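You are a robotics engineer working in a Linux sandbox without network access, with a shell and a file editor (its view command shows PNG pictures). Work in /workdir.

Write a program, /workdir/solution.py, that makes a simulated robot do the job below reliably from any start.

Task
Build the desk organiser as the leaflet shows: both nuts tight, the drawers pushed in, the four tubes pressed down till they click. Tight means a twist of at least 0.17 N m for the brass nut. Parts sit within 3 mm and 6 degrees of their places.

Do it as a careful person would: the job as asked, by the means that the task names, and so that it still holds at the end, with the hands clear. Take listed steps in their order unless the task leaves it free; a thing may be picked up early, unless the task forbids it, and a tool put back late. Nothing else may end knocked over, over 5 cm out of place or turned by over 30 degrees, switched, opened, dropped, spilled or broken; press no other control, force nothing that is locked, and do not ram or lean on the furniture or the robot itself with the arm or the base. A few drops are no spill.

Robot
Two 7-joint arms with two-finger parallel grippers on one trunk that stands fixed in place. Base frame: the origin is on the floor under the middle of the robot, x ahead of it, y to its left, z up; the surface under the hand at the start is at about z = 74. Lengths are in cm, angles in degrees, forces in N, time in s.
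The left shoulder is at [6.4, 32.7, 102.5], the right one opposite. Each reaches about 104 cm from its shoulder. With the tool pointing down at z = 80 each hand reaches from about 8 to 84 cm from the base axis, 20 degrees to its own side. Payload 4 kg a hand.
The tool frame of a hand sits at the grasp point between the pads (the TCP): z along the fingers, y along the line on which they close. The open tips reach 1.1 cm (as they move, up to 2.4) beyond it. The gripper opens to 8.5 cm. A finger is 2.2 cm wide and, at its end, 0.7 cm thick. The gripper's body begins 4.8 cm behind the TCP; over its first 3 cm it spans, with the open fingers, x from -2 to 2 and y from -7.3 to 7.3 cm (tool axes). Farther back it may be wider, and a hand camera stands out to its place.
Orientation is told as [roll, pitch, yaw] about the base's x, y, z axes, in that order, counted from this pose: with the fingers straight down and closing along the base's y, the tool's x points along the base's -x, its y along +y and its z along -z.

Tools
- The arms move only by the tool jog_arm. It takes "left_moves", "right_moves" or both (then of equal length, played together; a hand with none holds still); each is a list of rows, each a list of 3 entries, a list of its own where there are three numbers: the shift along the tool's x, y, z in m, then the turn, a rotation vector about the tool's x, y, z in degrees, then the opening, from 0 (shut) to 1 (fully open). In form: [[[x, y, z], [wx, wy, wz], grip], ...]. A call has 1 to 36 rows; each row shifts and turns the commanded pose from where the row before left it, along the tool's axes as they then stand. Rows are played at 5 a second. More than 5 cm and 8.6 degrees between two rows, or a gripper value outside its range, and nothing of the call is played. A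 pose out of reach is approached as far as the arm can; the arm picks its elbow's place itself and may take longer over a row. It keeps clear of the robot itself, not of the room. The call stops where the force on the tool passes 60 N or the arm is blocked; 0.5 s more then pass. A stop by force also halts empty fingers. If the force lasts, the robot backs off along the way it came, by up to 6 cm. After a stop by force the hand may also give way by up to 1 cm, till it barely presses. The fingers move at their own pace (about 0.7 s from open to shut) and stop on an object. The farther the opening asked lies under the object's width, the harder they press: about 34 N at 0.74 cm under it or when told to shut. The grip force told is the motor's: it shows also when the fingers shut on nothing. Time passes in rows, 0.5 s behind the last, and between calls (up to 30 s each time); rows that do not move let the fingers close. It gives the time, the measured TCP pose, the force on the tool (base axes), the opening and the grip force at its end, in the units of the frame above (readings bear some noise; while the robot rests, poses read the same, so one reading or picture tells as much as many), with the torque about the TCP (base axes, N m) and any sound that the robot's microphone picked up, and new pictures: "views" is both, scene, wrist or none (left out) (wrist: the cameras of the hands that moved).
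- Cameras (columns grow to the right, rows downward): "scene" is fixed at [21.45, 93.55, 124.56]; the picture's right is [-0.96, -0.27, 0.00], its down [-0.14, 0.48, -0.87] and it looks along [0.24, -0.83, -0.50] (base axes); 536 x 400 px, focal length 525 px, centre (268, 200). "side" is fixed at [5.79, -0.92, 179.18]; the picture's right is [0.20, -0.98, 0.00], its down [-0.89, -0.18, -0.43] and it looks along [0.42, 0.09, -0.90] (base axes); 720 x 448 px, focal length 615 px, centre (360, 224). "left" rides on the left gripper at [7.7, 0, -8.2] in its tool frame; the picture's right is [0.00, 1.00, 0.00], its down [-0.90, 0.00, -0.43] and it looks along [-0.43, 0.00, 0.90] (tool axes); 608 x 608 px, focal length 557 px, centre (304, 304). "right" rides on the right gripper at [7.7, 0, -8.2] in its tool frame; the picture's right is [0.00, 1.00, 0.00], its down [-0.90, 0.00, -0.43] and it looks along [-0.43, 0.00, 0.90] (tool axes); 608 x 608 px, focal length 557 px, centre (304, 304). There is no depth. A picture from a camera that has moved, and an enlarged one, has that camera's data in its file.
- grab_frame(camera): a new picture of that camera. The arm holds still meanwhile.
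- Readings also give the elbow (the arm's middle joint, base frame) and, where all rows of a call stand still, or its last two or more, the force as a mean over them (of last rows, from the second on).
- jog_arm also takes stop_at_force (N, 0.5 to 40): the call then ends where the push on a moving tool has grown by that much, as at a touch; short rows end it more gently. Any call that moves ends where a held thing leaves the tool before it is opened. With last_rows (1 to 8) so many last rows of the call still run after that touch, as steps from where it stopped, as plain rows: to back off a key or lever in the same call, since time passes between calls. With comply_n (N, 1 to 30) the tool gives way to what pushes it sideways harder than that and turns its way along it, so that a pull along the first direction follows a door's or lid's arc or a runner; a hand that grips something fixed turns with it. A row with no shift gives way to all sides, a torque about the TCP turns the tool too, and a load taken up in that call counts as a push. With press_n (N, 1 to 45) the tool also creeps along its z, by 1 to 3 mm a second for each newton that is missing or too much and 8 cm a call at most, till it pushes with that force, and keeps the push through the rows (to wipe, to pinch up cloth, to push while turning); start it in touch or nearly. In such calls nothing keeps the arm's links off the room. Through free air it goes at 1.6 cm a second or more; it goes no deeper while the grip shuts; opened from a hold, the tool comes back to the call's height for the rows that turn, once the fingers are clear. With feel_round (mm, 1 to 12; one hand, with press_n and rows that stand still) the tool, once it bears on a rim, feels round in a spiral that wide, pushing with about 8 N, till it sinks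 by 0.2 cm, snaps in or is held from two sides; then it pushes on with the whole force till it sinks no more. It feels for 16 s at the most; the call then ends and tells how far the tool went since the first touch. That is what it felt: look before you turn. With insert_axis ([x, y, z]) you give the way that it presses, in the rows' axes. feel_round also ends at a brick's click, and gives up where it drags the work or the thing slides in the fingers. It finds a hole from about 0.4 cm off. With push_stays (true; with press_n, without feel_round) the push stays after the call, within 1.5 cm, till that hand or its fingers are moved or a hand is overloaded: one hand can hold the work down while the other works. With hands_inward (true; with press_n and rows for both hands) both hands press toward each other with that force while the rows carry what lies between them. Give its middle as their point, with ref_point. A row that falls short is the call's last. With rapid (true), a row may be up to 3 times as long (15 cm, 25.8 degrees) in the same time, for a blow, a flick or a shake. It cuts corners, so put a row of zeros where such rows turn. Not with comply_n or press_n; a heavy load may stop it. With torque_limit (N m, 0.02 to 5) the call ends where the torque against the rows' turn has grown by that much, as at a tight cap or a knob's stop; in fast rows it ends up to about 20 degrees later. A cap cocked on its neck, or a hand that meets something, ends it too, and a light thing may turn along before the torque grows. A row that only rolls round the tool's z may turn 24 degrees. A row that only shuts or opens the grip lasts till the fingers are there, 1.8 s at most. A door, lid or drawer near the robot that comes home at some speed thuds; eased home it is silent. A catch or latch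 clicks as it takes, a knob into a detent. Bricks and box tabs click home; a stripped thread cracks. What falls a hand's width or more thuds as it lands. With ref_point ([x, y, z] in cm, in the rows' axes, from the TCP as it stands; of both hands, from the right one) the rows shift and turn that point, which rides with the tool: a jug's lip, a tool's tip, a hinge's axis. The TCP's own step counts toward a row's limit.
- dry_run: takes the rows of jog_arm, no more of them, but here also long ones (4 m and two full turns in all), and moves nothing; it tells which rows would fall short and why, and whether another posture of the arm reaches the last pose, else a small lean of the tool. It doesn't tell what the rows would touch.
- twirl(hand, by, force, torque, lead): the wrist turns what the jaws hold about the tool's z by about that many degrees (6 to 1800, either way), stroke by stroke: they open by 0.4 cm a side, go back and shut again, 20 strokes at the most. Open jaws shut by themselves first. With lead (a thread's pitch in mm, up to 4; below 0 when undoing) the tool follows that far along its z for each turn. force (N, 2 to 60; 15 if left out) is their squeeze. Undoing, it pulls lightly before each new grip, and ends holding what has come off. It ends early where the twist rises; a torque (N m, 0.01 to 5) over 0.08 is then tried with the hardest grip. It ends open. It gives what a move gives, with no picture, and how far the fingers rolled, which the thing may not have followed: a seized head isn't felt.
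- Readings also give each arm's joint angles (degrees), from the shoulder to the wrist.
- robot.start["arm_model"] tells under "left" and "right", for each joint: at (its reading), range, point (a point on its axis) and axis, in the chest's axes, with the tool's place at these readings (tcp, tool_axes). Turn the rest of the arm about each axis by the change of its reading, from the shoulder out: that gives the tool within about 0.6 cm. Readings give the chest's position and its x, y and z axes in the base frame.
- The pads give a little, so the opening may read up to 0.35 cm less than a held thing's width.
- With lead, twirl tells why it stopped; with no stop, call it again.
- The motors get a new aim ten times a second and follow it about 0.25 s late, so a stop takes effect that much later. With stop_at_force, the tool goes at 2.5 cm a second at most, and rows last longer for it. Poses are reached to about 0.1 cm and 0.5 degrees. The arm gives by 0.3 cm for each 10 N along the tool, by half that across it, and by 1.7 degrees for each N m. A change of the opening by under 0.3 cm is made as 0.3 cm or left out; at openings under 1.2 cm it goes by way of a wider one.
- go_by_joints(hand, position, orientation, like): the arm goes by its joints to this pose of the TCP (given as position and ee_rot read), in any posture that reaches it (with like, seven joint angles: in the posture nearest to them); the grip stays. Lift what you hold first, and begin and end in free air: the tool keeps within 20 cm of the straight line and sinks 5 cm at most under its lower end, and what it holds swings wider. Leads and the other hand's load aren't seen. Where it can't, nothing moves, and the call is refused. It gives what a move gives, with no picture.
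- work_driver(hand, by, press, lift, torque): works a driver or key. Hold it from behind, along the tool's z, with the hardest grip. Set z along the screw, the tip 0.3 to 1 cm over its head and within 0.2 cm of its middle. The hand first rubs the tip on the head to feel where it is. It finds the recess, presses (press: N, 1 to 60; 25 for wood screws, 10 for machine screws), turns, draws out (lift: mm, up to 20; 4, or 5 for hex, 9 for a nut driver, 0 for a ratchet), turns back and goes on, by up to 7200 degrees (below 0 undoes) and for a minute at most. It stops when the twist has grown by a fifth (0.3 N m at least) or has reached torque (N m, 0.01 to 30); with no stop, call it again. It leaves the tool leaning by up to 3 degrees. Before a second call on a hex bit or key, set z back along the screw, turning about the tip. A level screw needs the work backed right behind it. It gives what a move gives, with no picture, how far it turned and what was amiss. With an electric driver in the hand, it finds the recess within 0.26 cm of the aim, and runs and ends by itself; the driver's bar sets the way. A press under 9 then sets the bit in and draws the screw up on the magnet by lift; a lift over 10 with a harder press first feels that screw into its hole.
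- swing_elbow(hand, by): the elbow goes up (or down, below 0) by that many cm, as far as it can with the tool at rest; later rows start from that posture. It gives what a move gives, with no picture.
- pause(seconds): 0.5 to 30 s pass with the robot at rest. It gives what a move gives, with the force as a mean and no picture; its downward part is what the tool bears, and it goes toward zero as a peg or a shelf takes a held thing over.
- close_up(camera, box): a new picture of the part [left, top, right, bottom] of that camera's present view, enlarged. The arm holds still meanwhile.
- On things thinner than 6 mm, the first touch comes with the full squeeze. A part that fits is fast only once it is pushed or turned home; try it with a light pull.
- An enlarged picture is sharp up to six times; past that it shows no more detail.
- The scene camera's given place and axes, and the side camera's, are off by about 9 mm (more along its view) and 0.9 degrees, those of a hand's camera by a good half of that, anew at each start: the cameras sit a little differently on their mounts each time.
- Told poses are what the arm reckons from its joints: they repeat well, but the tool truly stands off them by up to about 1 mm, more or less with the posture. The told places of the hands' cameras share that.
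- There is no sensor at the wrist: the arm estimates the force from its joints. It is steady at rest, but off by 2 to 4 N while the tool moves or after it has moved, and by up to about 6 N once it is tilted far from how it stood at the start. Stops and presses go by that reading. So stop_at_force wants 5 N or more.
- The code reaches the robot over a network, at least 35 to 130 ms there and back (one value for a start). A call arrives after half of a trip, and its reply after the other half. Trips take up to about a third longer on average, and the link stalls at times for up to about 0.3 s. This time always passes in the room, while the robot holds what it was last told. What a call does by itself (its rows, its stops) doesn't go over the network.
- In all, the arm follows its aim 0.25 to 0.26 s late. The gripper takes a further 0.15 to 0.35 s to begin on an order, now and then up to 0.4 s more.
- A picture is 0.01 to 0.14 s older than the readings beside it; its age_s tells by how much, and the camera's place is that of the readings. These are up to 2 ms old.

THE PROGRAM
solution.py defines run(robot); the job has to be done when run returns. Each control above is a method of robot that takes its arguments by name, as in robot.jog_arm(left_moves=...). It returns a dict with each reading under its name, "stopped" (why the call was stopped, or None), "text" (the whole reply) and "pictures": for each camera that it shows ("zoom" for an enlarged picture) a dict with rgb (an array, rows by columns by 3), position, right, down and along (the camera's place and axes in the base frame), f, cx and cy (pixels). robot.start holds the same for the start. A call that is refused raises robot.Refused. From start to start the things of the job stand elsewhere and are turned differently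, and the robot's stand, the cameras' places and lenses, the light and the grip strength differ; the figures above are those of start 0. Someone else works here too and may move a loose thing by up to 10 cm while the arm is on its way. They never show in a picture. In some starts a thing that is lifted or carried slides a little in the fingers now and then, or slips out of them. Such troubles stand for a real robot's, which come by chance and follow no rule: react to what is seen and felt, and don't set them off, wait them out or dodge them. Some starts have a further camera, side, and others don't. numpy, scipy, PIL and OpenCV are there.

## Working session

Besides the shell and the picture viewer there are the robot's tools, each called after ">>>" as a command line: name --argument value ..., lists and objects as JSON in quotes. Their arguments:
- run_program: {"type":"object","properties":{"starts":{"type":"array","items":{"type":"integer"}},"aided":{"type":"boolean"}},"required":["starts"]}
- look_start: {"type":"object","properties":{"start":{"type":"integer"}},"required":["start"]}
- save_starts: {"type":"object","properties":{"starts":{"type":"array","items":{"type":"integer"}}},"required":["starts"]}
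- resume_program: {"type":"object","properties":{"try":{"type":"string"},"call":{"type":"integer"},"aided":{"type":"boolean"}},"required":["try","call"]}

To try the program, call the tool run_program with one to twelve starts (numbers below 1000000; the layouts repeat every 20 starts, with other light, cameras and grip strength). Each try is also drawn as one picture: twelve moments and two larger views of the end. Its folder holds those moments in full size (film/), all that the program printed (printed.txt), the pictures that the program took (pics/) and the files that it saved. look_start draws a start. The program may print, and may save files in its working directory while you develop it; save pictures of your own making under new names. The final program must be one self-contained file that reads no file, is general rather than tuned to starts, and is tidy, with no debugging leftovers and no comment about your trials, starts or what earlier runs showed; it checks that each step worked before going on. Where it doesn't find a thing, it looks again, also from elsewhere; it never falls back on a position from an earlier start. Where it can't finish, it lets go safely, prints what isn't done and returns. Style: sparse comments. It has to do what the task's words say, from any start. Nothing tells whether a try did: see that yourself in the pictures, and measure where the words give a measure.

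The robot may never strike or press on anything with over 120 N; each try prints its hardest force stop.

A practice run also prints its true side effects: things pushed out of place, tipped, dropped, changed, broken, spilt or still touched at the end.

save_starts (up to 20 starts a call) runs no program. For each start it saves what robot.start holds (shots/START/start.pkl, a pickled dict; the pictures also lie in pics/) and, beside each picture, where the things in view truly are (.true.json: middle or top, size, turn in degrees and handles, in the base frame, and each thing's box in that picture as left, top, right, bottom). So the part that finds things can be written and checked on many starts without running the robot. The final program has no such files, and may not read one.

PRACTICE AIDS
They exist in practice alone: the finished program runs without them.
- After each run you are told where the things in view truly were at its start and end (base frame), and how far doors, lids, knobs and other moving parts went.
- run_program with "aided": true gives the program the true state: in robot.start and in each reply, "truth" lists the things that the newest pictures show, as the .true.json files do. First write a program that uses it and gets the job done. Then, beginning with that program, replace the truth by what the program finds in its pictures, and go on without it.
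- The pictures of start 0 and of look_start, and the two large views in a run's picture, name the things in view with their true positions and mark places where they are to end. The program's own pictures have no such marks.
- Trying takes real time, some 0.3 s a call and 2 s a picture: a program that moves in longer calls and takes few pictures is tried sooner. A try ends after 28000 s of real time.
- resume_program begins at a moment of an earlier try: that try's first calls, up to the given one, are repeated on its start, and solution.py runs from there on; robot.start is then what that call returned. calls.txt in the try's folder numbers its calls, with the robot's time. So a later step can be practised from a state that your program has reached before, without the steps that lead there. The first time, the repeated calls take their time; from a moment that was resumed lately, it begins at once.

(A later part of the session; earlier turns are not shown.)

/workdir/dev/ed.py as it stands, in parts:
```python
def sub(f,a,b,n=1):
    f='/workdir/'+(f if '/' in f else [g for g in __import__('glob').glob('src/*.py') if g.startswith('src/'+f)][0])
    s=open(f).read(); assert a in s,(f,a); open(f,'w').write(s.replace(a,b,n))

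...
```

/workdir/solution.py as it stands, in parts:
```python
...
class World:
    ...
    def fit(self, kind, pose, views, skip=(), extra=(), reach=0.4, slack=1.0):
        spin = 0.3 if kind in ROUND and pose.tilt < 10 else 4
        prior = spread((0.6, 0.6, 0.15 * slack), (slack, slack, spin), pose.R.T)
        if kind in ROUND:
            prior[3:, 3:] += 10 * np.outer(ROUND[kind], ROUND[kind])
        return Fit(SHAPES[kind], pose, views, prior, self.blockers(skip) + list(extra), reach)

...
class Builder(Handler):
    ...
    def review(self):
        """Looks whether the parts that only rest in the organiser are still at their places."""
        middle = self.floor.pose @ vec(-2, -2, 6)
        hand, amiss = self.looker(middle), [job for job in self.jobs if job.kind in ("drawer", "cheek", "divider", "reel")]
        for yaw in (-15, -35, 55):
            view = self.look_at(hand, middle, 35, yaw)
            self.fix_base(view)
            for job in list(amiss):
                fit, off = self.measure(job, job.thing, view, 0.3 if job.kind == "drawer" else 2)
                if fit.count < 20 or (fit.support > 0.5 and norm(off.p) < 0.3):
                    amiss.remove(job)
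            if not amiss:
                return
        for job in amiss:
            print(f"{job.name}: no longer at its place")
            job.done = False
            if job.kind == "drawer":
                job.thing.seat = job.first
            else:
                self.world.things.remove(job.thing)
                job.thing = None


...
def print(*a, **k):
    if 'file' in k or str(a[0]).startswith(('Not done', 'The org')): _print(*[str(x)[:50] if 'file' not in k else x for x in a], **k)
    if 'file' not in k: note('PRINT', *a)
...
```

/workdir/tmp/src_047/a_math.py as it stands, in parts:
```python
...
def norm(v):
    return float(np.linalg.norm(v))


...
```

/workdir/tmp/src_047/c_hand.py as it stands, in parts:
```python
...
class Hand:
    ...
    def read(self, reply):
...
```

```bash
cd /workdir && cat > tmp/e1.py <<'EOF'
exec(open('dev/ed.py').read())
sub('j','''(fit.support > 0.5 and norm(off.p) < 0.3):''','''(fit.support > 0.5 and fit.colour > 0.35 and norm(off.p) < 0.3):''')
EOF
python tmp/e1.py && dev/make.sh final && wc solution.py && cat src/a_math.py src/b_arm.py src/c_hand.py
```

```text
  2539  16020 132367 solution.py
"""Builds the desk organiser from its leaflet with two arms and their hand cameras."""
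import contextlib
import copy
import functools
import itertools
import re

import cv2
import numpy as np
from scipy.optimize import least_squares
from scipy.spatial.transform import Rotation

X, Y, Z = np.eye(3)
DOWN = np.diag([-1.0, 1.0, -1.0])


class Trouble(Exception):
    """A step did not work."""


class Dropped(Trouble):
    """A part has left the fingers."""


class Blocked(Trouble):
    """No hand gets at a part."""


class Lost(Trouble):
    """The organiser has moved."""


def vec(*values):
    return np.array(values, float)


def norm(v):
    return float(np.linalg.norm(v))


def unit(v):
    return v / (np.linalg.norm(v, axis=-1, keepdims=True) + 1e-12)


def turn(axis, degrees=1.0):
    return cv2.Rodrigues(np.radians(degrees) * np.asarray(axis, float))[0]


def turn_of(R):
    return Rotation.from_matrix(R).as_rotvec(degrees=True)


def wrap(degrees, period=360.0):
    return (degrees + period / 2) % period - period / 2


def heading(v):
    return float(np.degrees(np.arctan2(v[1], v[0])))


def angle(a, b):
    return float(np.degrees(np.arccos(np.clip(unit(a) @ unit(b), -1, 1))))


def aligning(a, b):
    """The least turn that takes direction a to direction b."""
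    return turn(unit(np.cross(a, b)), angle(a, b))


class Pose:
    """A rigid frame: place p (cm) and axes R."""

    def __init__(self, p=(0, 0, 0), R=None):
        self.p = np.array(p, float)
        self.R = np.eye(3) if R is None else np.array(R, float)

    def __matmul__(self, other):
        if isinstance(other, Pose):
            return Pose(self.R @ other.p + self.p, self.R @ other.R)
        return np.asarray(other, float) @ self.R.T + self.p

    @property
    def inv(self):
        return Pose(-self.R.T @ self.p, self.R.T)

    @property
    def yaw(self):
        return heading(self.R[:, 0])

    @property
    def tilt(self):
        return angle(self.R[:, 2], Z)

    def shifted(self, by):
        return Pose(self.p + by, self.R)

    def up(self, by):
        return self.shifted(by * Z)

    def at_height(self, z):
        return self.up(z - self.p[2])

    def along(self, by):
        return self.shifted(by * self.R[:, 2])

    def nudged(self, d):
        """Shifted (cm) and turned (degrees) along its own axes."""
        return self @ Pose(d[:3], turn(d[3:]))

    def offset(self, other):
        d = self.inv @ other
        return np.r_[d.p, turn_of(d.R)]

    def gap(self, other):
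        d = self.offset(other)
        return norm(d[:3]), norm(d[3:])


def flat(x, y, z, yaw=0.0):
    return Pose((x, y, z), turn(Z, yaw))


def tool_pose(p, yaw=0.0, pitch=0.0):
    return Pose(p, turn(Z, yaw) @ turn(Y, pitch) @ DOWN)


def between(a, b, laps=0, step=4.5, degrees=8.0):
    """Even steps from a to b; laps adds whole turns about the vertical."""
    quat = Rotation.from_matrix(b.R @ a.R.T).as_quat()
    spin = wrap(2 * np.degrees(np.arctan2(quat[2], quat[3]))) + 360 * laps
    lean = turn_of(turn(Z, -spin) @ b.R @ a.R.T)
    n = int(np.ceil(max(norm(b.p - a.p) / step, np.hypot(spin, norm(lean)) / degrees, 1e-6)))
    return [Pose(a.p + t * (b.p - a.p), turn(Z, t * spin) @ turn(lean, t) @ a.R)
            for t in np.arange(1, n + 1) / n]


def through(poses, **limits):
    return [p for a, b in zip(poses, poses[1:]) for p in between(a, b, **limits)]


ELBOW_FLOOR, WRIST = 100.0, 31.0


class Arm:
    """Kinematics of one arm, from the model that the robot gives."""

    def __init__(self, model, chest):
        self.zero = np.array(model["at"], float)
        self.low, self.high = np.array(model["range"], float).T
        self.points = chest @ np.array(model["point"], float)
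        self.axes = unit(np.array(model["axis"], float) @ chest.R.T)
        self.tool = chest @ Pose(model["tcp"], Rotation.from_matrix(np.array(model["tool_axes"]).T).as_matrix())
        self.shoulder = self.points[1]

    def stretch(self, tool):
        """From the shoulder to the wrist."""
        return tool.along(-WRIST).p - self.shoulder

    def forward(self, q):
        R, t = np.eye(3), np.zeros(3)
        points, axes = np.empty((7, 3)), np.empty((7, 3))
        for i, (point, axis, d) in enumerate(zip(self.points, self.axes, q - self.zero)):
            points[i], axes[i] = R @ point + t, R @ axis
            R = R @ turn(axis, d)
            t = points[i] - R @ point
        return Pose(R @ self.tool.p + t, R @ self.tool.R), points, axes

    def margin(self, q):
        room = np.minimum(q - self.low, self.high - q)
        return float(min(room.min(), room[3] if q[3] > 70 else room[3] - 14))

    def solve(self, q, goal, rounds=8, relax=2.0):
        """Joint angles near q that reach the goal, drifting off the limits; None if there are none."""
        q = np.array(q, float)
        for k in range(rounds):
            pose, points, axes = self.forward(q)
            error = np.r_[(goal.p - pose.p) / 30, cv2.Rodrigues(goal.R @ pose.R.T)[0].ravel()]
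            size = norm(error)
            if size < 2e-3 and k:
                return q
            J = np.vstack([np.cross(axes, pose.p - points).T / 30, axes.T])
            push = (np.exp((self.low - q) / 15) - np.exp((q - self.high) / 15)) * 4
            push[1] -= np.sign(q[1]) * np.clip((abs(q[1]) - 55) / 60, 0, 1)
            push = np.radians(np.clip(push, -1, 1) * relax) * (k < rounds - 4 and (k == 0 or size > 0.02))
            free = np.ones(7)
            for _ in range(3):
                A = J * free
                inverse = A.T @ np.linalg.inv(A @ A.T + 1e-4 * np.eye(6))
                dq = np.degrees(push * free + inverse @ (error * min(1, 0.5 / (size + 1e-9)) - A @ push))
                stuck = ((q <= self.low) & (dq < 0)) | ((q >= self.high) & (dq > 0))
                if not stuck.any():
                    break
                free[stuck] = 0
            q = np.clip(q + dq * min(1, 30 / (abs(dq).max() + 1e-9)), self.low, self.high)
        return None

    def follow(self, q, poses):
        """The least room to a joint limit along the poses; negative if they can't be followed."""
        room = 90.0
        for pose in poses:
            nxt = self.solve(q, pose)
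            if nxt is None or abs(nxt - q).max() > 35 or self.forward(nxt)[1][3][2] < ELBOW_FLOOR:
                return -1.0
            q = nxt
            room = min(room, self.margin(q))
        return room

    def postures(self, goal):
        """Different joint solutions for a pose, with the elbow up."""
        bearing = np.sign(self.axes[0][2]) * heading(self.stretch(goal))
        found = []
        for swing, flip, wrist, roll in itertools.product((0, -55, 55), (1, -1), (1, -1), (-90, 90)):
            q = vec(bearing - swing * 0.6, 35, swing, 85, -swing * 0.4, 75, roll)
            if flip < 0:
                q[:3] = q[0] + 180, -q[1], q[2] + 180
            if wrist < 0:
                q[4:6] = q[4] + 180, -q[5]
            q = self.solve(np.clip(wrap(q), self.low + 3, self.high - 3), goal, rounds=30, relax=4.0)
            if q is not None and all(abs(q - other).max() > 20 for other in found):
                found.append(q)
        return [q for q in found if self.forward(q)[1][3][2] > ELBOW_FLOOR + 8]


FULL_OPENING, REACH = 8.5, 72.6
CAMERA = Pose((7.7, 0, -8.2), turn(Y, -25.4) @ turn(Z, 90))


def view_pose(target, distance, yaw=0.0, pitch=0.0):
    """The tool pose from which the hand's camera looks at the target."""
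    R = tool_pose((0, 0, 0), yaw, pitch).R
    return Pose(target - R @ (distance * CAMERA.R[:, 2] + CAMERA.p), R)


class Hand:
    """One arm with its gripper and camera; keeps the commanded pose, since the rows are steps from it."""

    def __init__(self, robot, side):
        self.robot, self.side = robot, side
        self.sign = 1 if side == "left" else -1
        start = robot.start
        self.arm = Arm(start["arm_model"][side], Pose(start["chest position"], np.array(start["chest axes"]).T))
        self.load, self.held, self.grasp = None, None, None
        self.mount, self.white, self.clicks, self.shunned = CAMERA, None, 0, []
        self.read(start)
        self.aim, self.readings, self.opening = self.pose, 1, self.width

    def read(self, reply):
        def get(key):
            return np.array(reply[f"{self.side}_{key}"], float)

        self.clicks += bool(re.search("heard:.*(snap|click)", reply.get("text", "")))
        self.pose = Pose(get("position"), Rotation.from_euler("xyz", get("ee_rot"), degrees=True).as_matrix() @ DOWN)
        self.q, self.force = get("joint angles"), get("force")
        self.width, self.finger_force = float(get("width")), float(get("finger_force"))
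        if self.load and self.width < max(self.grasp.width - 1.5, self.grasp.width / 2):
            self.reckon(afresh=True)
            raise Dropped(f"the {self.load.kind} slipped out of the fingers")
        return reply

    def reckon(self, afresh=False):
        """The arm comes to rest a little off its commanded pose; the running mean of the readings tells that pose."""
        self.readings = 1 if afresh else min(self.readings + 1, 4)
        self.aim = self.aim.nudged(self.aim.offset(self.pose) / self.readings)

    def look(self):
        picture = self.robot.grab_frame(camera=self.side)["pictures"][self.side]
        return View(picture, self.pose.p, self.mount, self.width, self.white)

    def call(self, control, **arguments):
        """A control that moves the hand by itself."""
        reply = self.read(getattr(self.robot, control)(hand=self.side, **arguments))
        self.reckon(afresh=True)
        return reply

    def rows(self, poses):
        grip = float(np.clip(self.opening / FULL_OPENING, 0, 1))
        steps = [a.offset(b) for a, b in zip([self.aim] + poses, poses)]
        return [[(d[:3] / 100).tolist(), d[3:].tolist(), grip] for d in steps]

    def play(self, poses, **options):
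        """Plays the poses as rows; tells whether they ran without a stop."""
        for i in range(0, len(poses), 36):
            part = poses[i:i + 36]
            reply = self.read(self.robot.jog_arm(**{self.side + "_moves": self.rows(part)}, **options))
            if reply["stopped"] or (i + 36 < len(poses) and self.pose.gap(part[-1])[0] > 2.0):
                self.reckon(afresh=True)
                return False
            self.aim = part[-1]
        return True

    def travel(self, poses):
        """Plays poses through free air and makes sure of the last."""
        poses = [self.eased(p) for p in poses]
        for _ in range(2):
            ran = self.play(poses)
            shift, twist = self.pose.gap(poses[-1])
            self.reckon(afresh=not ran or shift > 0.3 or twist > 1.2)
            if not ran or (shift < 0.35 and twist < 1.5):
                break
            poses = between(self.aim, poses[-1], step=2) + poses[-1:]
        if not ran or shift > 1.0 or twist > 3.0:
            raise Trouble(f"the {self.side} hand was stopped on its way")

    def move(self, *goals, step=3.0):
        self.travel(through([self.aim, *goals], step=step))

    def touch(self, goal, force, step=0.2):
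        """Moves toward the goal till it meets that force, and lets up where it has not got there."""
        way = unit(goal.p - self.aim.p)
        ran = self.play(between(self.aim, goal, step=step), stop_at_force=force)
        got = goal.shifted(way * ((self.pose.p - goal.p) @ way))
        if not ran:
            self.aim = got
        elif norm(got.p - goal.p) > 0.4:
            self.play(between(goal, got))

    def wiggle(self, radius, depth):
        """Circles on the spot while it bears down, so that a chamfer finds its hole."""
        middle = self.aim.up(-depth)
        ring = [Pose(middle.p + radius * turn(Z, a) @ X, turn(Z, 3 * radius * np.sin(np.radians(1.5 * a))) @ middle.R)
                for a in range(0, 720, 30)]
        self.play([middle, *ring, middle])

    def settle(self, goal, points=(0, 0, 0), way=Z):
        """In free air: steps up to the goal again till these points of the tool are in line with their places."""
        for _ in range(8):
            self.play(between(self.aim, goal.up(0.4).nudged([0, 0, 0, 0, 0, 1.2])) + [goal, goal])
            self.reckon()
            if abs(np.cross(self.pose @ points - goal @ points, way)).max() < 0.05:
                break

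    def set_opening(self, opening):
        if abs(opening - self.opening) > 0.05:
            self.opening = opening
            self.play([self.aim])

    def strain(self, tool):
        """How awkward a tool pose is for this arm; infinite where it is out of reach."""
        stretch, tilt = norm(self.arm.stretch(tool)), angle(tool.R[:, 2], -Z)
        wrist = tool.along(-WRIST).p[:2]
        if not 27 < stretch < REACH + 0.05 or tilt > 63 or norm(wrist) < 13 or norm(wrist - self.arm.shoulder[:2] * (1, -1)) < 20:
            return np.inf
        return ((tilt / 30) ** 2 + 0.45 * (1 + tool.R[0, 0]) + (max(stretch - 67, 0) / 4) ** 2
                + (max(36 - stretch, 0) / 6) ** 2 + 0.01 * max(-self.sign * tool.p[1], 0)
                + sum(5 for p in self.shunned if norm(p.p - tool.p) < 9 and p.gap(tool)[1] < 10))

    def eased(self, tool, pivot=None, limit=REACH):
        """The pose, leaned about the pivot or the TCP till the arm reaches it."""
        pivot = tool.p if pivot is None else pivot
        for _ in range(12):
            stretch = self.arm.stretch(tool)
            if norm(stretch) < limit + 0.04:
                break
            R = turn(unit(np.cross(stretch, Z)), min(1.9 * (norm(stretch) - limit), 4))
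            tool = Pose(pivot + R @ (tool.p - pivot), R @ tool.R)
        return tool

    def room_along(self, q, poses):
        return self.arm.follow(q, map(self.eased, poses))

    def reaches(self, route, later=()):
        """Asks the robot; the other arm will have left by the time of the later poses."""
        poses = [*route, *later]
        few = [self.eased(p) for p in poses[::-1][::len(poses) // 34 + 1][::-1]]
        try:
            text = self.robot.dry_run(**{self.side + "_moves": self.rows(few)})["text"]
        except self.robot.Refused:
            return True
        return "fall short" not in text or (bool(later) and "other arm" in text and self.reaches(route))

    def over(self, pose, safe):
        return self.eased(pose.at_height(safe), limit=REACH - 1.5) if pose.p[2] < safe else pose

    def routes(self, start, goal, safe):
        lift, over = self.over(start, safe), self.over(goal, safe)
        for laps in (0, 1, -1):
            across = between(lift, over, laps)
            if laps == 0 or len(across) <= 42:
                yield between(start, lift) + across + between(over, goal, step=2.5)

    def station(self, R):
        """A pose in free air on the arm's own side."""
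        return Pose(vec(40, 26 * self.sign, 108) + 12 * R[:, 2] * (1, 1, 0), R)

    def postures_for(self, goal, then, safe):
        """Postures at the station from which the goal and the poses after it can be reached, best first."""
        station = self.station(goal.R)
        path = through([station, self.over(goal, safe), goal, *then], step=7, degrees=12)
        outward = self.sign * unit(np.cross(Z, self.arm.stretch(station)))
        scored = []
        for q in self.arm.postures(station):
            swing = outward @ (self.arm.forward(q)[1][3] - self.arm.shoulder)
            room = min(self.room_along(q, path), self.arm.margin(q)) if swing > -5 else -1
            if room >= 0:
                scored.append((min(room, 30) - 0.4 * abs(swing - 12) - 0.02 * abs(q - self.q).max(), room, q))
        return [s[1:] for s in sorted(scored, key=lambda s: -s[0])]

    def can_go(self, goal, then, safe):
        later = through([goal, *then], step=7, degrees=12)
        return (any(self.room_along(self.q, route + later) >= 0 for route in self.routes(self.aim, goal, safe))
                or bool(self.postures_for(goal, then, safe)))

    def route(self, goal, then, safe):
        """A way to the goal, if need be after a change of posture, that leaves the poses after it in reach."""
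        later = through([goal, *then], step=7, degrees=12)

        def direct(need):
            for route in self.routes(self.aim, goal, safe):
                if self.room_along(self.q, route + later) >= need and self.reaches(route, later):
                    return route

        route, postures = direct(0 if self.load else 5), None
        for need in (5, 0):
            if not route and not need:
                route = direct(0)
            if not route and postures is None:
                postures = self.postures_for(goal, then, safe)
            for q in [q for room, q in postures if (room >= 5) == bool(need)][:3] if not route else ():
                if not route and self.change_posture(self.station(goal.R), q):
                    route = direct(0)
        return route

    def go(self, goal, then=(), safe=100.0):
        """Travels to the goal, no lower than safe on the way across."""
        route = self.route(goal, then, safe) or (len(then) > 2 and self.route(goal, then[:2], safe))
        if not route:
            self.shunned.append(goal)
            raise Trouble(f"the {self.side} hand does not reach {np.round(goal.p)}")
        self.travel(route + [goal])

    def change_posture(self, goal, q):
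        lift = self.aim.at_height(max(self.aim.p[2], 100.0))
        if norm(self.aim.p - self.station(lift.R).p) > 1:
            self.play([self.eased(p) for p in through([self.aim, lift, self.station(lift.R)], step=3)])
            self.reckon(afresh=True)
        if self.aim.p[2] < 92:
            return False
        rpy = Rotation.from_matrix(goal.R @ DOWN).as_euler("xyz", degrees=True)
        try:
            self.call("go_by_joints", position=goal.p.tolist(), orientation=rpy.tolist(), like=q.tolist())
        except self.robot.Refused:
            return False
        return self.pose.gap(goal)[0] < 2
```

```bash
cd /workdir && cat src/g_grasps.py; sed -n '177,244p' src/d_parts.py
```

```text
class Grasp:
    """A way to hold a part: the tips end depth beyond the point, and the pads' middle lies aside of it."""

    def __init__(self, point, closing, approach, depth, width, spare, cost=0.0, fine=True, aside=0.0):
        R = np.array([np.cross(closing, approach), closing, approach]).T
        self.point = np.array(point, float)
        self.tool = Pose(self.point + R @ vec(aside, 0, depth - tip_reach(width)), R)
        self.width, self.opening, self.cost, self.fine = width, min(width + spare, FULL_OPENING), cost, fine


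def leaning(point, closing, approach, leans, depth, width, spare, cost=0.0, fine=True, aside=0.0):
    """Grasps that lean about the closing line, each with the camera on either side."""
    return [Grasp(point, way * closing, turn(closing, lean) @ approach, depth, width, spare, cost, fine, way * aside)
            for lean in leans for way in (1, -1)]


def by_edges(point, closing, width, aside=0.0):
    """Grasps on a plate that lies flat."""
    return [g for face in (Y, -Y) for depth, spare, cost in ((0.24, 1.4, 1), (0.05, 0.8, 5))
            for g in leaning(point, closing, face, (0, 20, -20), depth, width, spare, cost, False, aside)]


def by_tab(x, length):
    return [g for face in (1, -1) for depth, cost in ((0.24, 6), (0.08, 9)) for lean, aside in ((0, 0.9), (15, 0.95), (-15, 1.0))
            for g in leaning((x, 0, -0.35), face * X, face * Y, (lean,), depth, length, 1.0, cost, False, -aside)]


@functools.lru_cache(maxsize=None)
def grasps(kind):
    few, many = (0, 15, -15, 30, -30), (0, 15, -15, 30, -30, 42, -42)
    if kind == "wall":
        found = (leaning((0, 0, 2.4), Y, -Z, many, 0.8, 0.6, 1.8) + leaning((3.2, 0, 2.4), Y, -Z, (20, 35, 50), 0.6, 0.6, 1.8, 2)
                 + by_edges((0, 0, 2.1), Z, 4.2) + by_edges((-2.8, 0, 2.1), Z, 5.8) + by_tab(2.8, 2.0))
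    elif kind == "cheek":
        found = (leaning((0, 0, 2.2), Y, -Z, many, 0.7, 0.6, 1.0) + leaning((0, 0, 3.4), Y, -Z, few, 0.3, 0.6, 1.0, 3)
                 + leaning((1.0, 0, 3.0), Y, -Z, (20, 35, 50), 0.7, 0.6, 1.0, 1.5)
                 + leaning((1.3, 0, 3.6), Y, -Z, (8, 18, 30), 0.3, 0.6, 1.0, 6)
                 + leaning((0.8, 0, 0.3), Y, -Z, (130, 150), 0.4, 0.6, 1.0, 3, False)
                 + by_edges((0, 0, 1.3), X, 4.2) + by_tab(0, 2.4))
    elif kind == "divider":
        found = (leaning((0, 0, 5.4), Y, -Z, many, 0.7, 0.6, 1.8) + leaning((2.8, 0, 5.4), Y, -Z, (20, 35, 50), 0.6, 0.6, 1.8, 2)
                 + leaning((3.0, 0, 1.0), Y, -Z, (130, 150), 0.6, 0.6, 1.8, 3, False)
                 + by_edges((-3.2, 0, 3.75), Z, 7.5, 0.5) + by_tab(0, 5.0))
    elif kind == "deck":
        found = leaning((0, 0, 5.6), Y, -Z, many, 0.7, 0.6, 2.4)
        found += [g for side in (1, -1) for g in leaning((-3.8 * side, 0, 0.45), Z, side * X, (0,), 0.7, 0.9, 1.4, 2, False)]
    elif kind == "drawer":
        found = [g for lean in (-45, -90) for g in leaning(KNOB + 0.5 * X, Y, X, (lean,), 0.35, 1.38, 1.6, 2, False, -0.55)]
        for side in (1, -1):
            found += (leaning((-2.4, 4.33 * side, 2.5), Y, -Z, (0, -15), 0.7, 0.4, 1.6)
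                      + leaning((-4.29, 2.3 * side, 2.5), X, -Z, (0,), 0.7, 0.44, 1.6, 0.5)
                      + leaning((4.28, 0.5 * side, 3.0), X, -Z, (-45 * side,), 0.5, 0.4, 1.6, 1, False)
                      + leaning((0, 4.33 * side, 3.0), Y, -Z, (-45,), 0.5, 0.4, 1.6, 1, False)
                      + leaning((0, 4.33 * side, 1.96), Z, -side * Y, (0,), 0.8, 3.87, 1.6, 2, False)
                      + leaning((-4.29, 2.6 * side, 1.96), Z, X, (0,), 0.8, 3.87, 1.6, 2, False))
    elif kind == "reel":
        found = (leaning((0, 0, 0), X, -Z, (0, 12, -12), 0.7, 4.8, 1.4) + leaning((0, 0, 1.6), Y, -Z, (0,), 0.25, 1.9, 1.2, 2)
                 + leaning((0, 0, 0), X, -Z, (30, 45, 60), 0.4, 4.8, 1.4, 1, False))
    elif kind == "nut":
        found = ([g for depth, cost in ((0.4, 3), (0.68, 0)) for lean in (0, 1.5, 3.5)
                  for g in leaning((0, 0, 0.9), Y, -Z, (lean,), depth, 2.45, 1.3, cost + 0.5 * lean)]
                 + leaning((0, 0, 0.9), Y, -Z, (15,), 0.3, 2.45, 1.3, 3, False)
                 + leaning((0, 0, 0.9), Y, -Z, (42, 50), 0.2, 2.45, 1.3, 0, False, 0.25)
                 + leaning((0, 0, 0.9), Y, -Z, (90,), 0.4, 2.45, 0.9, 2, False)
                 + leaning((0, 0, 0.9), Y, -Z, (120, 125), 0.15, 2.45, 1.3, 0, False, -0.76))
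    else:
        length = TUBE_LENGTHS[kind]
        found = (leaning((0, 0, length - 1.8), Y, -Z, (0, 15, 28), 0.9, 2.95, 1.0)
                 + leaning((0, 0, 1.3), Y, -Z, (90, 105), 0.9, 2.95, 1.6, 0, False)
                 + leaning((0, 0, 1.3), Y, -Z, (90,), 0.35, 2.95, 0.8, 1, False)
                 + [g for z, cost in ((1.3, 1.5), (length / 2, 4), (length - 1.3, 4))
                    for g in leaning((0, 0, z), turn(Z, 7.5) @ Y, -Z, (90,), 0.28, 2.95, 0.7, cost, False)]
                 + leaning((0, 0, length / 2 - 0.4), Z, -X, (0,), 0.6, length + 0.8, 1.4, 4, False))
    return [g for g in found if room_between(gripper(g.opening), g.tool, SHAPES[kind], Pose()) > 0.1]


def pinches(kind):
    """The lines along which the fingers can close on a part: point, direction and width."""
    more = {"wall": [((4.4, 0, 2.1), Z, 4.2), ((4.3, 0, 3.5), Y, 0.6), ((0, 0, 3.5), Y, 0.6)],
            "cheek": [((0, 0, 1.8), Z, 5.2), ((1.4, 0, 0.7), Y, 0.6)],
            "divider": [((4, 0, z), Y, 0.6) for z in (0.8, 3, 5.4)] + [((x, 0, z), Y, 0.6) for x in (0, 2.8) for z in (0.8, 6.7)],
            "deck": [((x, y, 0.45), Z, 0.9) for x in (-4.6, 4.6) for y in (-5, 0, 5)] + [((0, 0, 7), Y, 0.6)],
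            "nut": [((0, 0, 0.7), Z, 1.4)], "reel": [((0, 0, 0), Y, 3.9)]}.get(kind, [])
    lines = [(g.point, g.tool.R[:, 1], g.width) for g in grasps(kind)] + more
    return sorted({(tuple(point), tuple(abs(closing).round()), width) for point, closing, width in lines})


@functools.lru_cache(maxsize=None)
def likenesses(kind):
    """The turns that leave a part as it is."""
    half = Pose(R=turn(Z, 180))
    if kind in ROUND:
        spins = [Pose(R=turn(ROUND[kind], a)) for a in range(0, 360, 15)]
        return spins + [half @ s for s in spins] if kind == "reel" else spins
    if kind == "wall":
        over = Pose(WALL_HEIGHT * Z, turn(Y, 180))
        return [Pose(), half, over, half @ over]
    return [Pose(), half] if kind in ("cheek", "divider") else [Pose()]


def nearest_likeness(kind, pose, near):
    return min((pose @ like for like in likenesses(kind)), key=lambda p: p.gap(near)[1])


def squared_up(kind, pose):
    """The same pose of a round part, spun so that a level grasp is among its likenesses."""
    if kind not in ROUND:
        return pose
    axis, level = pose.R @ ROUND[kind], np.cross(Z, pose.R @ ROUND[kind])
    if norm(level) < 0.15:
        return pose
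    mine = pose.R @ (X if kind == "reel" else Y)
    return Pose(pose.p, turn(axis, np.degrees(np.arctan2(np.cross(mine, level) @ axis, mine @ level))) @ pose.R)


class Stance:
    """A hand at a part that lies, or is to lie, at a pose."""

    def __init__(self, hand, grasp, pose, cost):
        self.hand, self.grasp, self.pose, self.cost = hand, grasp, pose, cost
        self.tool = pose @ grasp.tool
        self.hover = hand.eased(self.tool.along(-HOVER))

    def reachable(self):
        return angle(self.tool.R[:, 2], -Z) < 25 or self.hand.can_go(self.hover, [self.tool], 92)


HOVER = 6.5


class Planner:
    """Finds stances that the arms reach and that keep the grippers off everything else."""

    def __init__(self, world, hands):
        self.world, self.hands = world, hands

    def stances(self, kind, poses, hand, grasp, skip, most=1):
        options = [p @ like for p in poses for like in likenesses(kind)]
        options = sorted(((hand.strain(p @ grasp.tool), i) for i, p in enumerate(options)), key=lambda o: o[0]), options
        found = []
        for strain, i in options[0]:
            if strain == np.inf or (len(found) >= most and strain + grasp.cost > found[most - 1].cost):
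                break
            stance = Stance(hand, grasp, options[1][i], strain + grasp.cost)
            if hand.strain(stance.hover) == np.inf:
                continue
            room = self.room(stance, skip)
            if room > 0.1:
                stance.cost += 3 * max(0.55 - room, 0) / 0.45
                found = sorted(found + [stance], key=lambda s: s.cost)
        return found[:most]

    def room(self, stance, skip):
        grasp, tool = stance.grasp, stance.tool
        room = self.world.room(gripper(grasp.opening), tool, skip)
        for shape, pose in ((gripper(grasp.width), tool), (gripper(grasp.opening), tool.along(-2)),
                            (gripper(grasp.opening), stance.hover), (gripper(grasp.opening), stance.hover.up(4))):
            if room > 0.1:
                room = min(room, self.world.room(shape, pose, skip))
        return room

    def picks(self, thing, pose=None):
        pose = squared_up(thing.kind, pose or thing.pose)
        return [s for hand in self.hands for grasp in grasps(thing.kind)
                for s in self.stances(thing.kind, [pose], hand, grasp, [thing], 3 if pose.tilt < 100 else 10)]

    def last_resorts(self, thing):
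        """Stances with the fingers at any lean about their closing line, bred for room; best first."""
        rng, kind = np.random.default_rng(0), thing.kind
        holds = list(itertools.product(self.hands, (1, -1), pinches(kind), likenesses(kind)))

        def rated(hold, lean, depth, aside, spin):
            hand, way, (point, closing, width), like = hold
            at = thing.pose @ like @ Pose(R=turn(ROUND.get(kind, 0 * Z), spin))
            depth, aside = np.clip(depth, 0.05, 0.7), np.clip(aside, -0.85, 0.85)
            down = turn(closing, lean) @ unit(np.cross(closing, np.cross(closing, at.R[2])))
            grasp = Grasp(point, way * np.array(closing), down, depth, width, 0.8, 0, False, aside)
            stance = Stance(hand, grasp, at, hand.strain(at @ grasp.tool) + 0.3 / depth + 2 * abs(aside))
            room = -9 if stance.cost + hand.strain(stance.hover) == np.inf else min(
                room_between(gripper(grasp.opening), grasp.tool, thing.shape, Pose()), self.room(stance, [thing]))
            return min(room, 0.4) - 0.02 * stance.cost, room, stance, hold, vec(lean, depth, aside, spin)

        scatter = vec(25, 0.3, 0.6, 8)
        seeds = [rated(holds[rng.integers(len(holds))], *(vec(0, 0.4, 0, 0) + scatter * rng.normal(size=4))) for _ in range(2500)]
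        found = []
        for best in sorted(seeds, key=lambda s: -s[0])[:16]:
            for share in np.geomspace(0.4, 0.08, 50):
                best = max(best, rated(best[3], *(best[4] + share * scatter * rng.normal(size=4))), key=lambda s: s[0])
            found.append(best)
        return [stance for _, room, stance, *_ in sorted(found, key=lambda s: -s[0]) if room > 0.1]

    def direct(self, thing, picks, goals, fine=True):
        """Pairs of stances in which one hand takes the thing to one of the goals, best first."""
        pairs, places = [], {}
        for pick in sorted(picks, key=lambda s: s.cost):
            key = pick.hand, pick.grasp
            if (pick.grasp.fine or not fine) and not (len(pairs) > 5 and pick.cost > pairs[5][0]):
                if key not in places:
                    places[key] = self.stances(thing.kind, goals, *key, [thing], 3)
                pairs += [(pick.cost + place.cost + pick.tool.gap(place.tool)[1] / 150, pick, place)
                          for place in places[key] if pick.reachable and (fine or place.reachable)]
                pairs.sort(key=lambda p: p[0])
        return [p[1:] for p in pairs]

    def presses(self, thing, shift, high):
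        """Ways for the shut fingertips to take the thing along, best first: hand, tool pose, and whether on its top."""
        shape, way, across, tips = thing.shape, unit(shift), unit(np.cross(Z, shift)), []
        hull = thing.pose @ shape.hull - thing.middle
        for share in () if thing.seat or high else (0, 0.3, -0.3):
            spot = thing.pose @ (shape.middle + share * (shape.high - shape.low) * np.eye(3)[np.argmax(shape.high - shape.low)])
            column = spot + np.outer(np.arange(6, -3, -0.1), Z)
            top = column[np.argmax(clearance(shape.prisms, thing.pose.inv @ column) < 0.05)]
            tips.append((top, True, 6 * abs(share) + 5 * (thing.kind in ROUND or np.ptp(hull[:, 2]) > 2.5)))
        for aside, share in itertools.product((0, 2, -2, 4, -4) if thing.seat else (0, 0.6, -0.6), (0.25, 0.55)):
            low, top = hull[:, 2].min(), hull[:, 2].max()
            z = top - 1 - share if high else low + share * min(top - low, 1.0 if thing.seat else 2.7)
            band = (hull @ way)[(abs(hull @ across - aside) < 1.3) & (hull[:, 2] > z)]
            if len(band):
                behind = (band.min() - 1.5 - 0.8 * high) * way
                tips.append((thing.middle + behind + aside * across + z * Z, False, 1 + 2 * abs(aside) + share))
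        options = []
        for (tip, on_top, cost), hand, yaw, pitch in itertools.product(tips, self.hands, range(0, 360, 30), (0, 8, -8, 20, -20)):
            tool = tool_pose(tip, heading(way) + yaw, pitch).along(-tip_reach(0))
            options.append((hand.strain(tool) + hand.strain(tool.shifted(shift)) + cost, hand, tool, on_top))
        for cost, hand, tool, on_top in sorted(options, key=lambda o: o[0]):
            approach = [tool.along(-back) for back in (0.6 * on_top, 2, 4, HOVER)]
            path = [tool.shifted(k * shift).up(0.1 * on_top) for k in (0, 1, 0.5, 0.25, 0.75)] + approach
            if (cost < np.inf and all(self.world.room(gripper(0), pose, [thing]) > 0.18 for pose in path)
                    and all(room_between(gripper(0), pose, shape, thing.pose) > 0.15 for pose in approach)):
                yield hand, tool, on_top

    def clearings(self, thing, centre):
        """Shifts over the table near its centre: how much the thing has to climb on each, and its pose at the end."""
        def rise(shift):
            return next((up for up in np.arange(-1.5, 2, 0.25)
                         if self.world.room(thing.shape, thing.pose.shifted(shift).up(up), [thing]) > 0), 2)

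        options = []
        for way in (turn(Z, a) @ X for a in range(0, 360, 30)):
            climbs = np.cumsum(np.maximum(np.diff([rise(k * way) for k in range(11)]), 0))
            for length in (3, 5, 7, 10):
                end = self.world.settled(thing.kind, thing.pose.shifted(length * way), [thing])
                if (norm((end.p - centre)[:2]) < max(norm((thing.pose.p - centre)[:2]), 25) and (way[0] > -0.1 or end.p[0] > 27)
                        and all(room_between(thing.shape, end, t.shape, t.pose) > 0 for t in self.world.all("leaflet"))):
                    blocked = self.world.room(thing.shape, end.up(0.2), [thing]) < 0
                    options.append((climbs[length - 1] + length / 25 + 0.3 * blocked, length * way, end))
        return sorted(options, key=lambda o: o[0])

    def meetings(self, kind, pick, places, spot):
        """Stances of both hands in which the other hand takes the part over for one of the places, best first."""
        giver, a, found = pick.hand, pick.grasp.tool, []
        for place, like in itertools.product([p for p in places if p.hand is not giver], likenesses(kind)):
            taker, grasp, b = place.hand, place.grasp, like @ place.grasp.tool
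            down, across = unit(a.R[:, 2] + b.R[:, 2]), unit(a.R[:, 2] - b.R[:, 2])
            if not 50 < angle(a.R[:, 2], b.R[:, 2]) < 125:
                continue
            for yaw, lean in itertools.product((0, 25, -25), (0, -20)):
                R = (turn(Z, yaw) @ turn(Y, lean) @ np.array([-Z, -giver.sign * Y, -giver.sign * X]).T
                     @ np.array([down, across, np.cross(down, across)]))
                pose = Pose(spot - R @ SHAPES[kind].middle, R)
                cost = giver.strain(pose @ a) + taker.strain(pose @ b) + place.cost + abs(yaw) / 100
                if cost < np.inf:
                    found.append((cost, Stance(giver, pick.grasp, pose, 0), Stance(taker, grasp, pose @ like, 0), place))
        for _, give, take, place in sorted(found, key=lambda f: f[0]):
            giving, taking = (give.grasp.opening, take.grasp.width), (give.grasp.width, take.grasp.opening)
            if all(room_between(gripper(p), give.tool.along(-i), gripper(q), take.tool.along(-j)) > 0.35
                   for (p, q), i, j in ((taking, 0, 0), (giving, 0, 0), (taking, 0, 3), (giving, 3, 0))):
                yield give, take, place
# Frames: x to the back, y to the left, z up from the face that the part rests on when built in.
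BOARD_TOP, FLOOR_TOP, WALL_HEIGHT, DECK_THICKNESS, ROD_TOP = 1.3, 1.3, 4.2, 0.9, 7.3
DECK_TOP = FLOOR_TOP + WALL_HEIGHT + DECK_THICKNESS
WALL_SLOTS = [slot(x, y, 2.0) for x in (-2.8, 2.8) for y in (-10, 0, 10)]
KNOB = vec(-5.79, 0, 2.18)
RODS = [(2.0, 11.9), (2.0, -11.9)]
TUBE_HOLES = {"green": (-2.7, 3.0), "yellow": (-2.7, 7.7), "blue": (2.7, 3.0), "pink": (2.7, 7.7)}
TUBE_LENGTHS = {"green": 6.0, "yellow": 6.0, "blue": 9.0, "pink": 9.0}
SHAPES = {
    "floor": Shape([Prism(rounded(-7.2, 5.5, -13.5, 13.5, 0.6), 0.15, FLOOR_TOP),
                    box(4.05, 4.85, 0.8, 9.2, FLOOR_TOP, 2.5), box(4.05, 4.85, -9.2, -0.8, FLOOR_TOP, 2.5)]
                   + [Prism(circle(0.25, *rod, n=8), FLOOR_TOP, ROD_TOP, "steel", sharp=False) for rod in RODS],
                   [(s, FLOOR_TOP, 1) for s in WALL_SLOTS], spacing=0.4, grain=1.2),
    "deck": Shape([Prism(rounded(-5.5, 5.5, -13.5, 13.5, 0.6), 0, DECK_THICKNESS),
                   plate(mirrored([(1.58, 0.9), (2.95, 5.9), (2.95, 6.15), (2.42, 7.45), (2.15, 7.78), (1.75, 7.9)]))],
                  [(s, DECK_THICKNESS, 1) for s in WALL_SLOTS + [slot(0, -2.8, 2.4), slot(0, -5.6, 2.4), slot(0, -8.2, 5.0)]
                   + [circle(1.025, *h) for h in TUBE_HOLES.values()] + [circle(0.32, *r) for r in RODS]],
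                  spacing=0.4, grain=1.2),
    "wall": Shape([box(-5, 5, -0.3, 0.3, 0, WALL_HEIGHT)]
                  + [p for x in (-2.8, 2.8) for p in tab(x, 2.0, 0, -1) + tab(x, 2.0, WALL_HEIGHT, 1)], spacing=0.2),
    "cheek": Shape([plate(mirrored([(2.2, 0), (2.0, 2.68)]))] + tab(0, 2.4, 0, -1)
                   + [plate(vec((2.0, 2.68), (1.7, 4.4), (0.9, 4.4), (0.45, 3.6), (0.45, 2.68)) * (s, 1)) for s in (1, -1)],
                   spacing=0.12, grain=0.45),
    "divider": Shape([plate(mirrored([(4.8, 0), (4.8, 5.5), (4.73, 6.02), (4.45, 6.6), (3.98, 7.08), (3.4, 7.4), (2.8, 7.5)]),
                            "teal")] + tab(0, 5.0, 0, -1), spacing=0.2),
    "reel": Shape([Prism(circle(2.4, n=48), -0.95, 0.95, "tape", ALONG_Y), Prism(circle(1.44), -0.96, 0.96, "red", ALONG_Y),
                   Prism(circle(0.4, n=16), -1.95, 1.95, "red", ALONG_Y)], spacing=0.2, grain=0.45),
    "nut": Shape([Prism(circle(1.24), 0.5, 1.31, "brass"), Prism(circle(1.16), 1.31, 1.4, "brass"),
                  Prism(circle(0.9), 0.38, 0.5, "brass", sharp=False), Prism(circle(0.63, n=24), 0, 0.38, "brass")],
                 [(circle(0.27), 1.4, 1), (circle(0.37), 0, -1)], spacing=0.15, grain=0.35),
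    "drawer": Shape([box(-4.47, 4.47, -4.53, 4.53, 0.03, 0.42), box(-4.47, -4.08, -4.53, 4.53, 0.42, 3.9),
                     box(4.08, 4.47, -4.53, 4.53, 0.42, 3.9), box(-4.08, 4.08, -4.53, -4.14, 0.42, 3.9),
                     box(-4.08, 4.08, 4.14, 4.53, 0.42, 3.9), box(-4.51, -4.47, -4.53, 4.53, 0.03, 3.9, "teal"),
                     Prism(circle(0.69, 0, KNOB[2], 24), KNOB[0], -4.51, "brass", ALONG_X)], grain=0.7, creases=True),
    "board": Shape([box(-15, 15, -11.65, 11.65, 0, BOARD_TOP, "board")], spacing=0.7, grain=1.8),
    "leaflet": Shape([Prism(vec((-0.6, 0), (16, 0), (16, 40), (10, 40)), -23, 23, axes=ALONG_Y, sharp=False)], grain=5),
    **{colour: tube(length, colour) for colour, length in TUBE_LENGTHS.items()},
}


def tip_reach(opening):
    return float(np.interp(opening, (0, 2, 4, 6, 8.5), (2.4, 2.36, 2.2, 1.85, 1.1)))


@functools.lru_cache(maxsize=None)
def _gripper(opening):
    h, tip = opening / 2, tip_reach(opening)
    knuckle = (6.4 + 0.6 * min(opening / 4, 1), -7.4 - opening / 8.5)
    prisms = [box(-2, 2, -2.4, 2.4, -7, -4.7, sharp=False), Prism(circle(4.3, n=12), -14.5, -7, sharp=False),
              Prism(circle(4.8, n=12), -36, -14.5, sharp=False), box(-5.8, -3, -2, 2, -14, -7.2, sharp=False),
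              Prism(vec((3, -10.5), (6.2, -7.2), (9.8, -8.9), (8.3, -12.2), (3, -13.5)), -2.3, 2.3, axes=ALONG_Y, sharp=False)]
    for side in (1, -1):
        for half_width, outline in (
                (1.1, [(h, tip), (h + 0.7, tip), (h + 0.7, tip - 3.75), (h, tip - 3.75)]),
                (0.75, [(h + 0.7, tip - 0.6), (h + 1.15, tip - 0.6), (h + 1.35, tip - 1.2), (h + 1.35, tip - 3.75),
                        (h + 0.7, tip - 3.75)]),
                (1.45, [(h + 0.1, tip - 3.75), (h + 1.35, tip - 3.75), (h + 2.85, tip - 4.3), knuckle, (knuckle[0], -9.5),
                        (2.4, -9.5), (min(h, 2.4), -6)]),
                (2.0, [(h + 0.1, tip - 4.2), (h + 1.4, tip - 4.2), (2.4, -9), (0.6, -9)])):
            prisms.append(Prism(np.array(outline) * (side, 1), -half_width, half_width, axes=ALONG_X, sharp=False))
    shape = Shape(prisms, grain=0.5)
    cells = np.where(shape.hull[:, 2:] > -3, 0.35, np.where(shape.hull[:, 2:] > -14, 1.0, 2.2))
    shape.hull = shape.hull[np.unique(np.c_[np.round(shape.hull / cells), cells], axis=0, return_index=True)[1]]
    return shape


def gripper(opening):
    return _gripper(round(float(opening) * 5) / 5)
```

```bash
cd /workdir && grep -nE "open\(|pickle|truth|DEV|imwrite|\.save\(|import os|sleep" solution.py; grep -c "print(" solution.py; cp solution.py tmp/final_050.py
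```

```text
4
```

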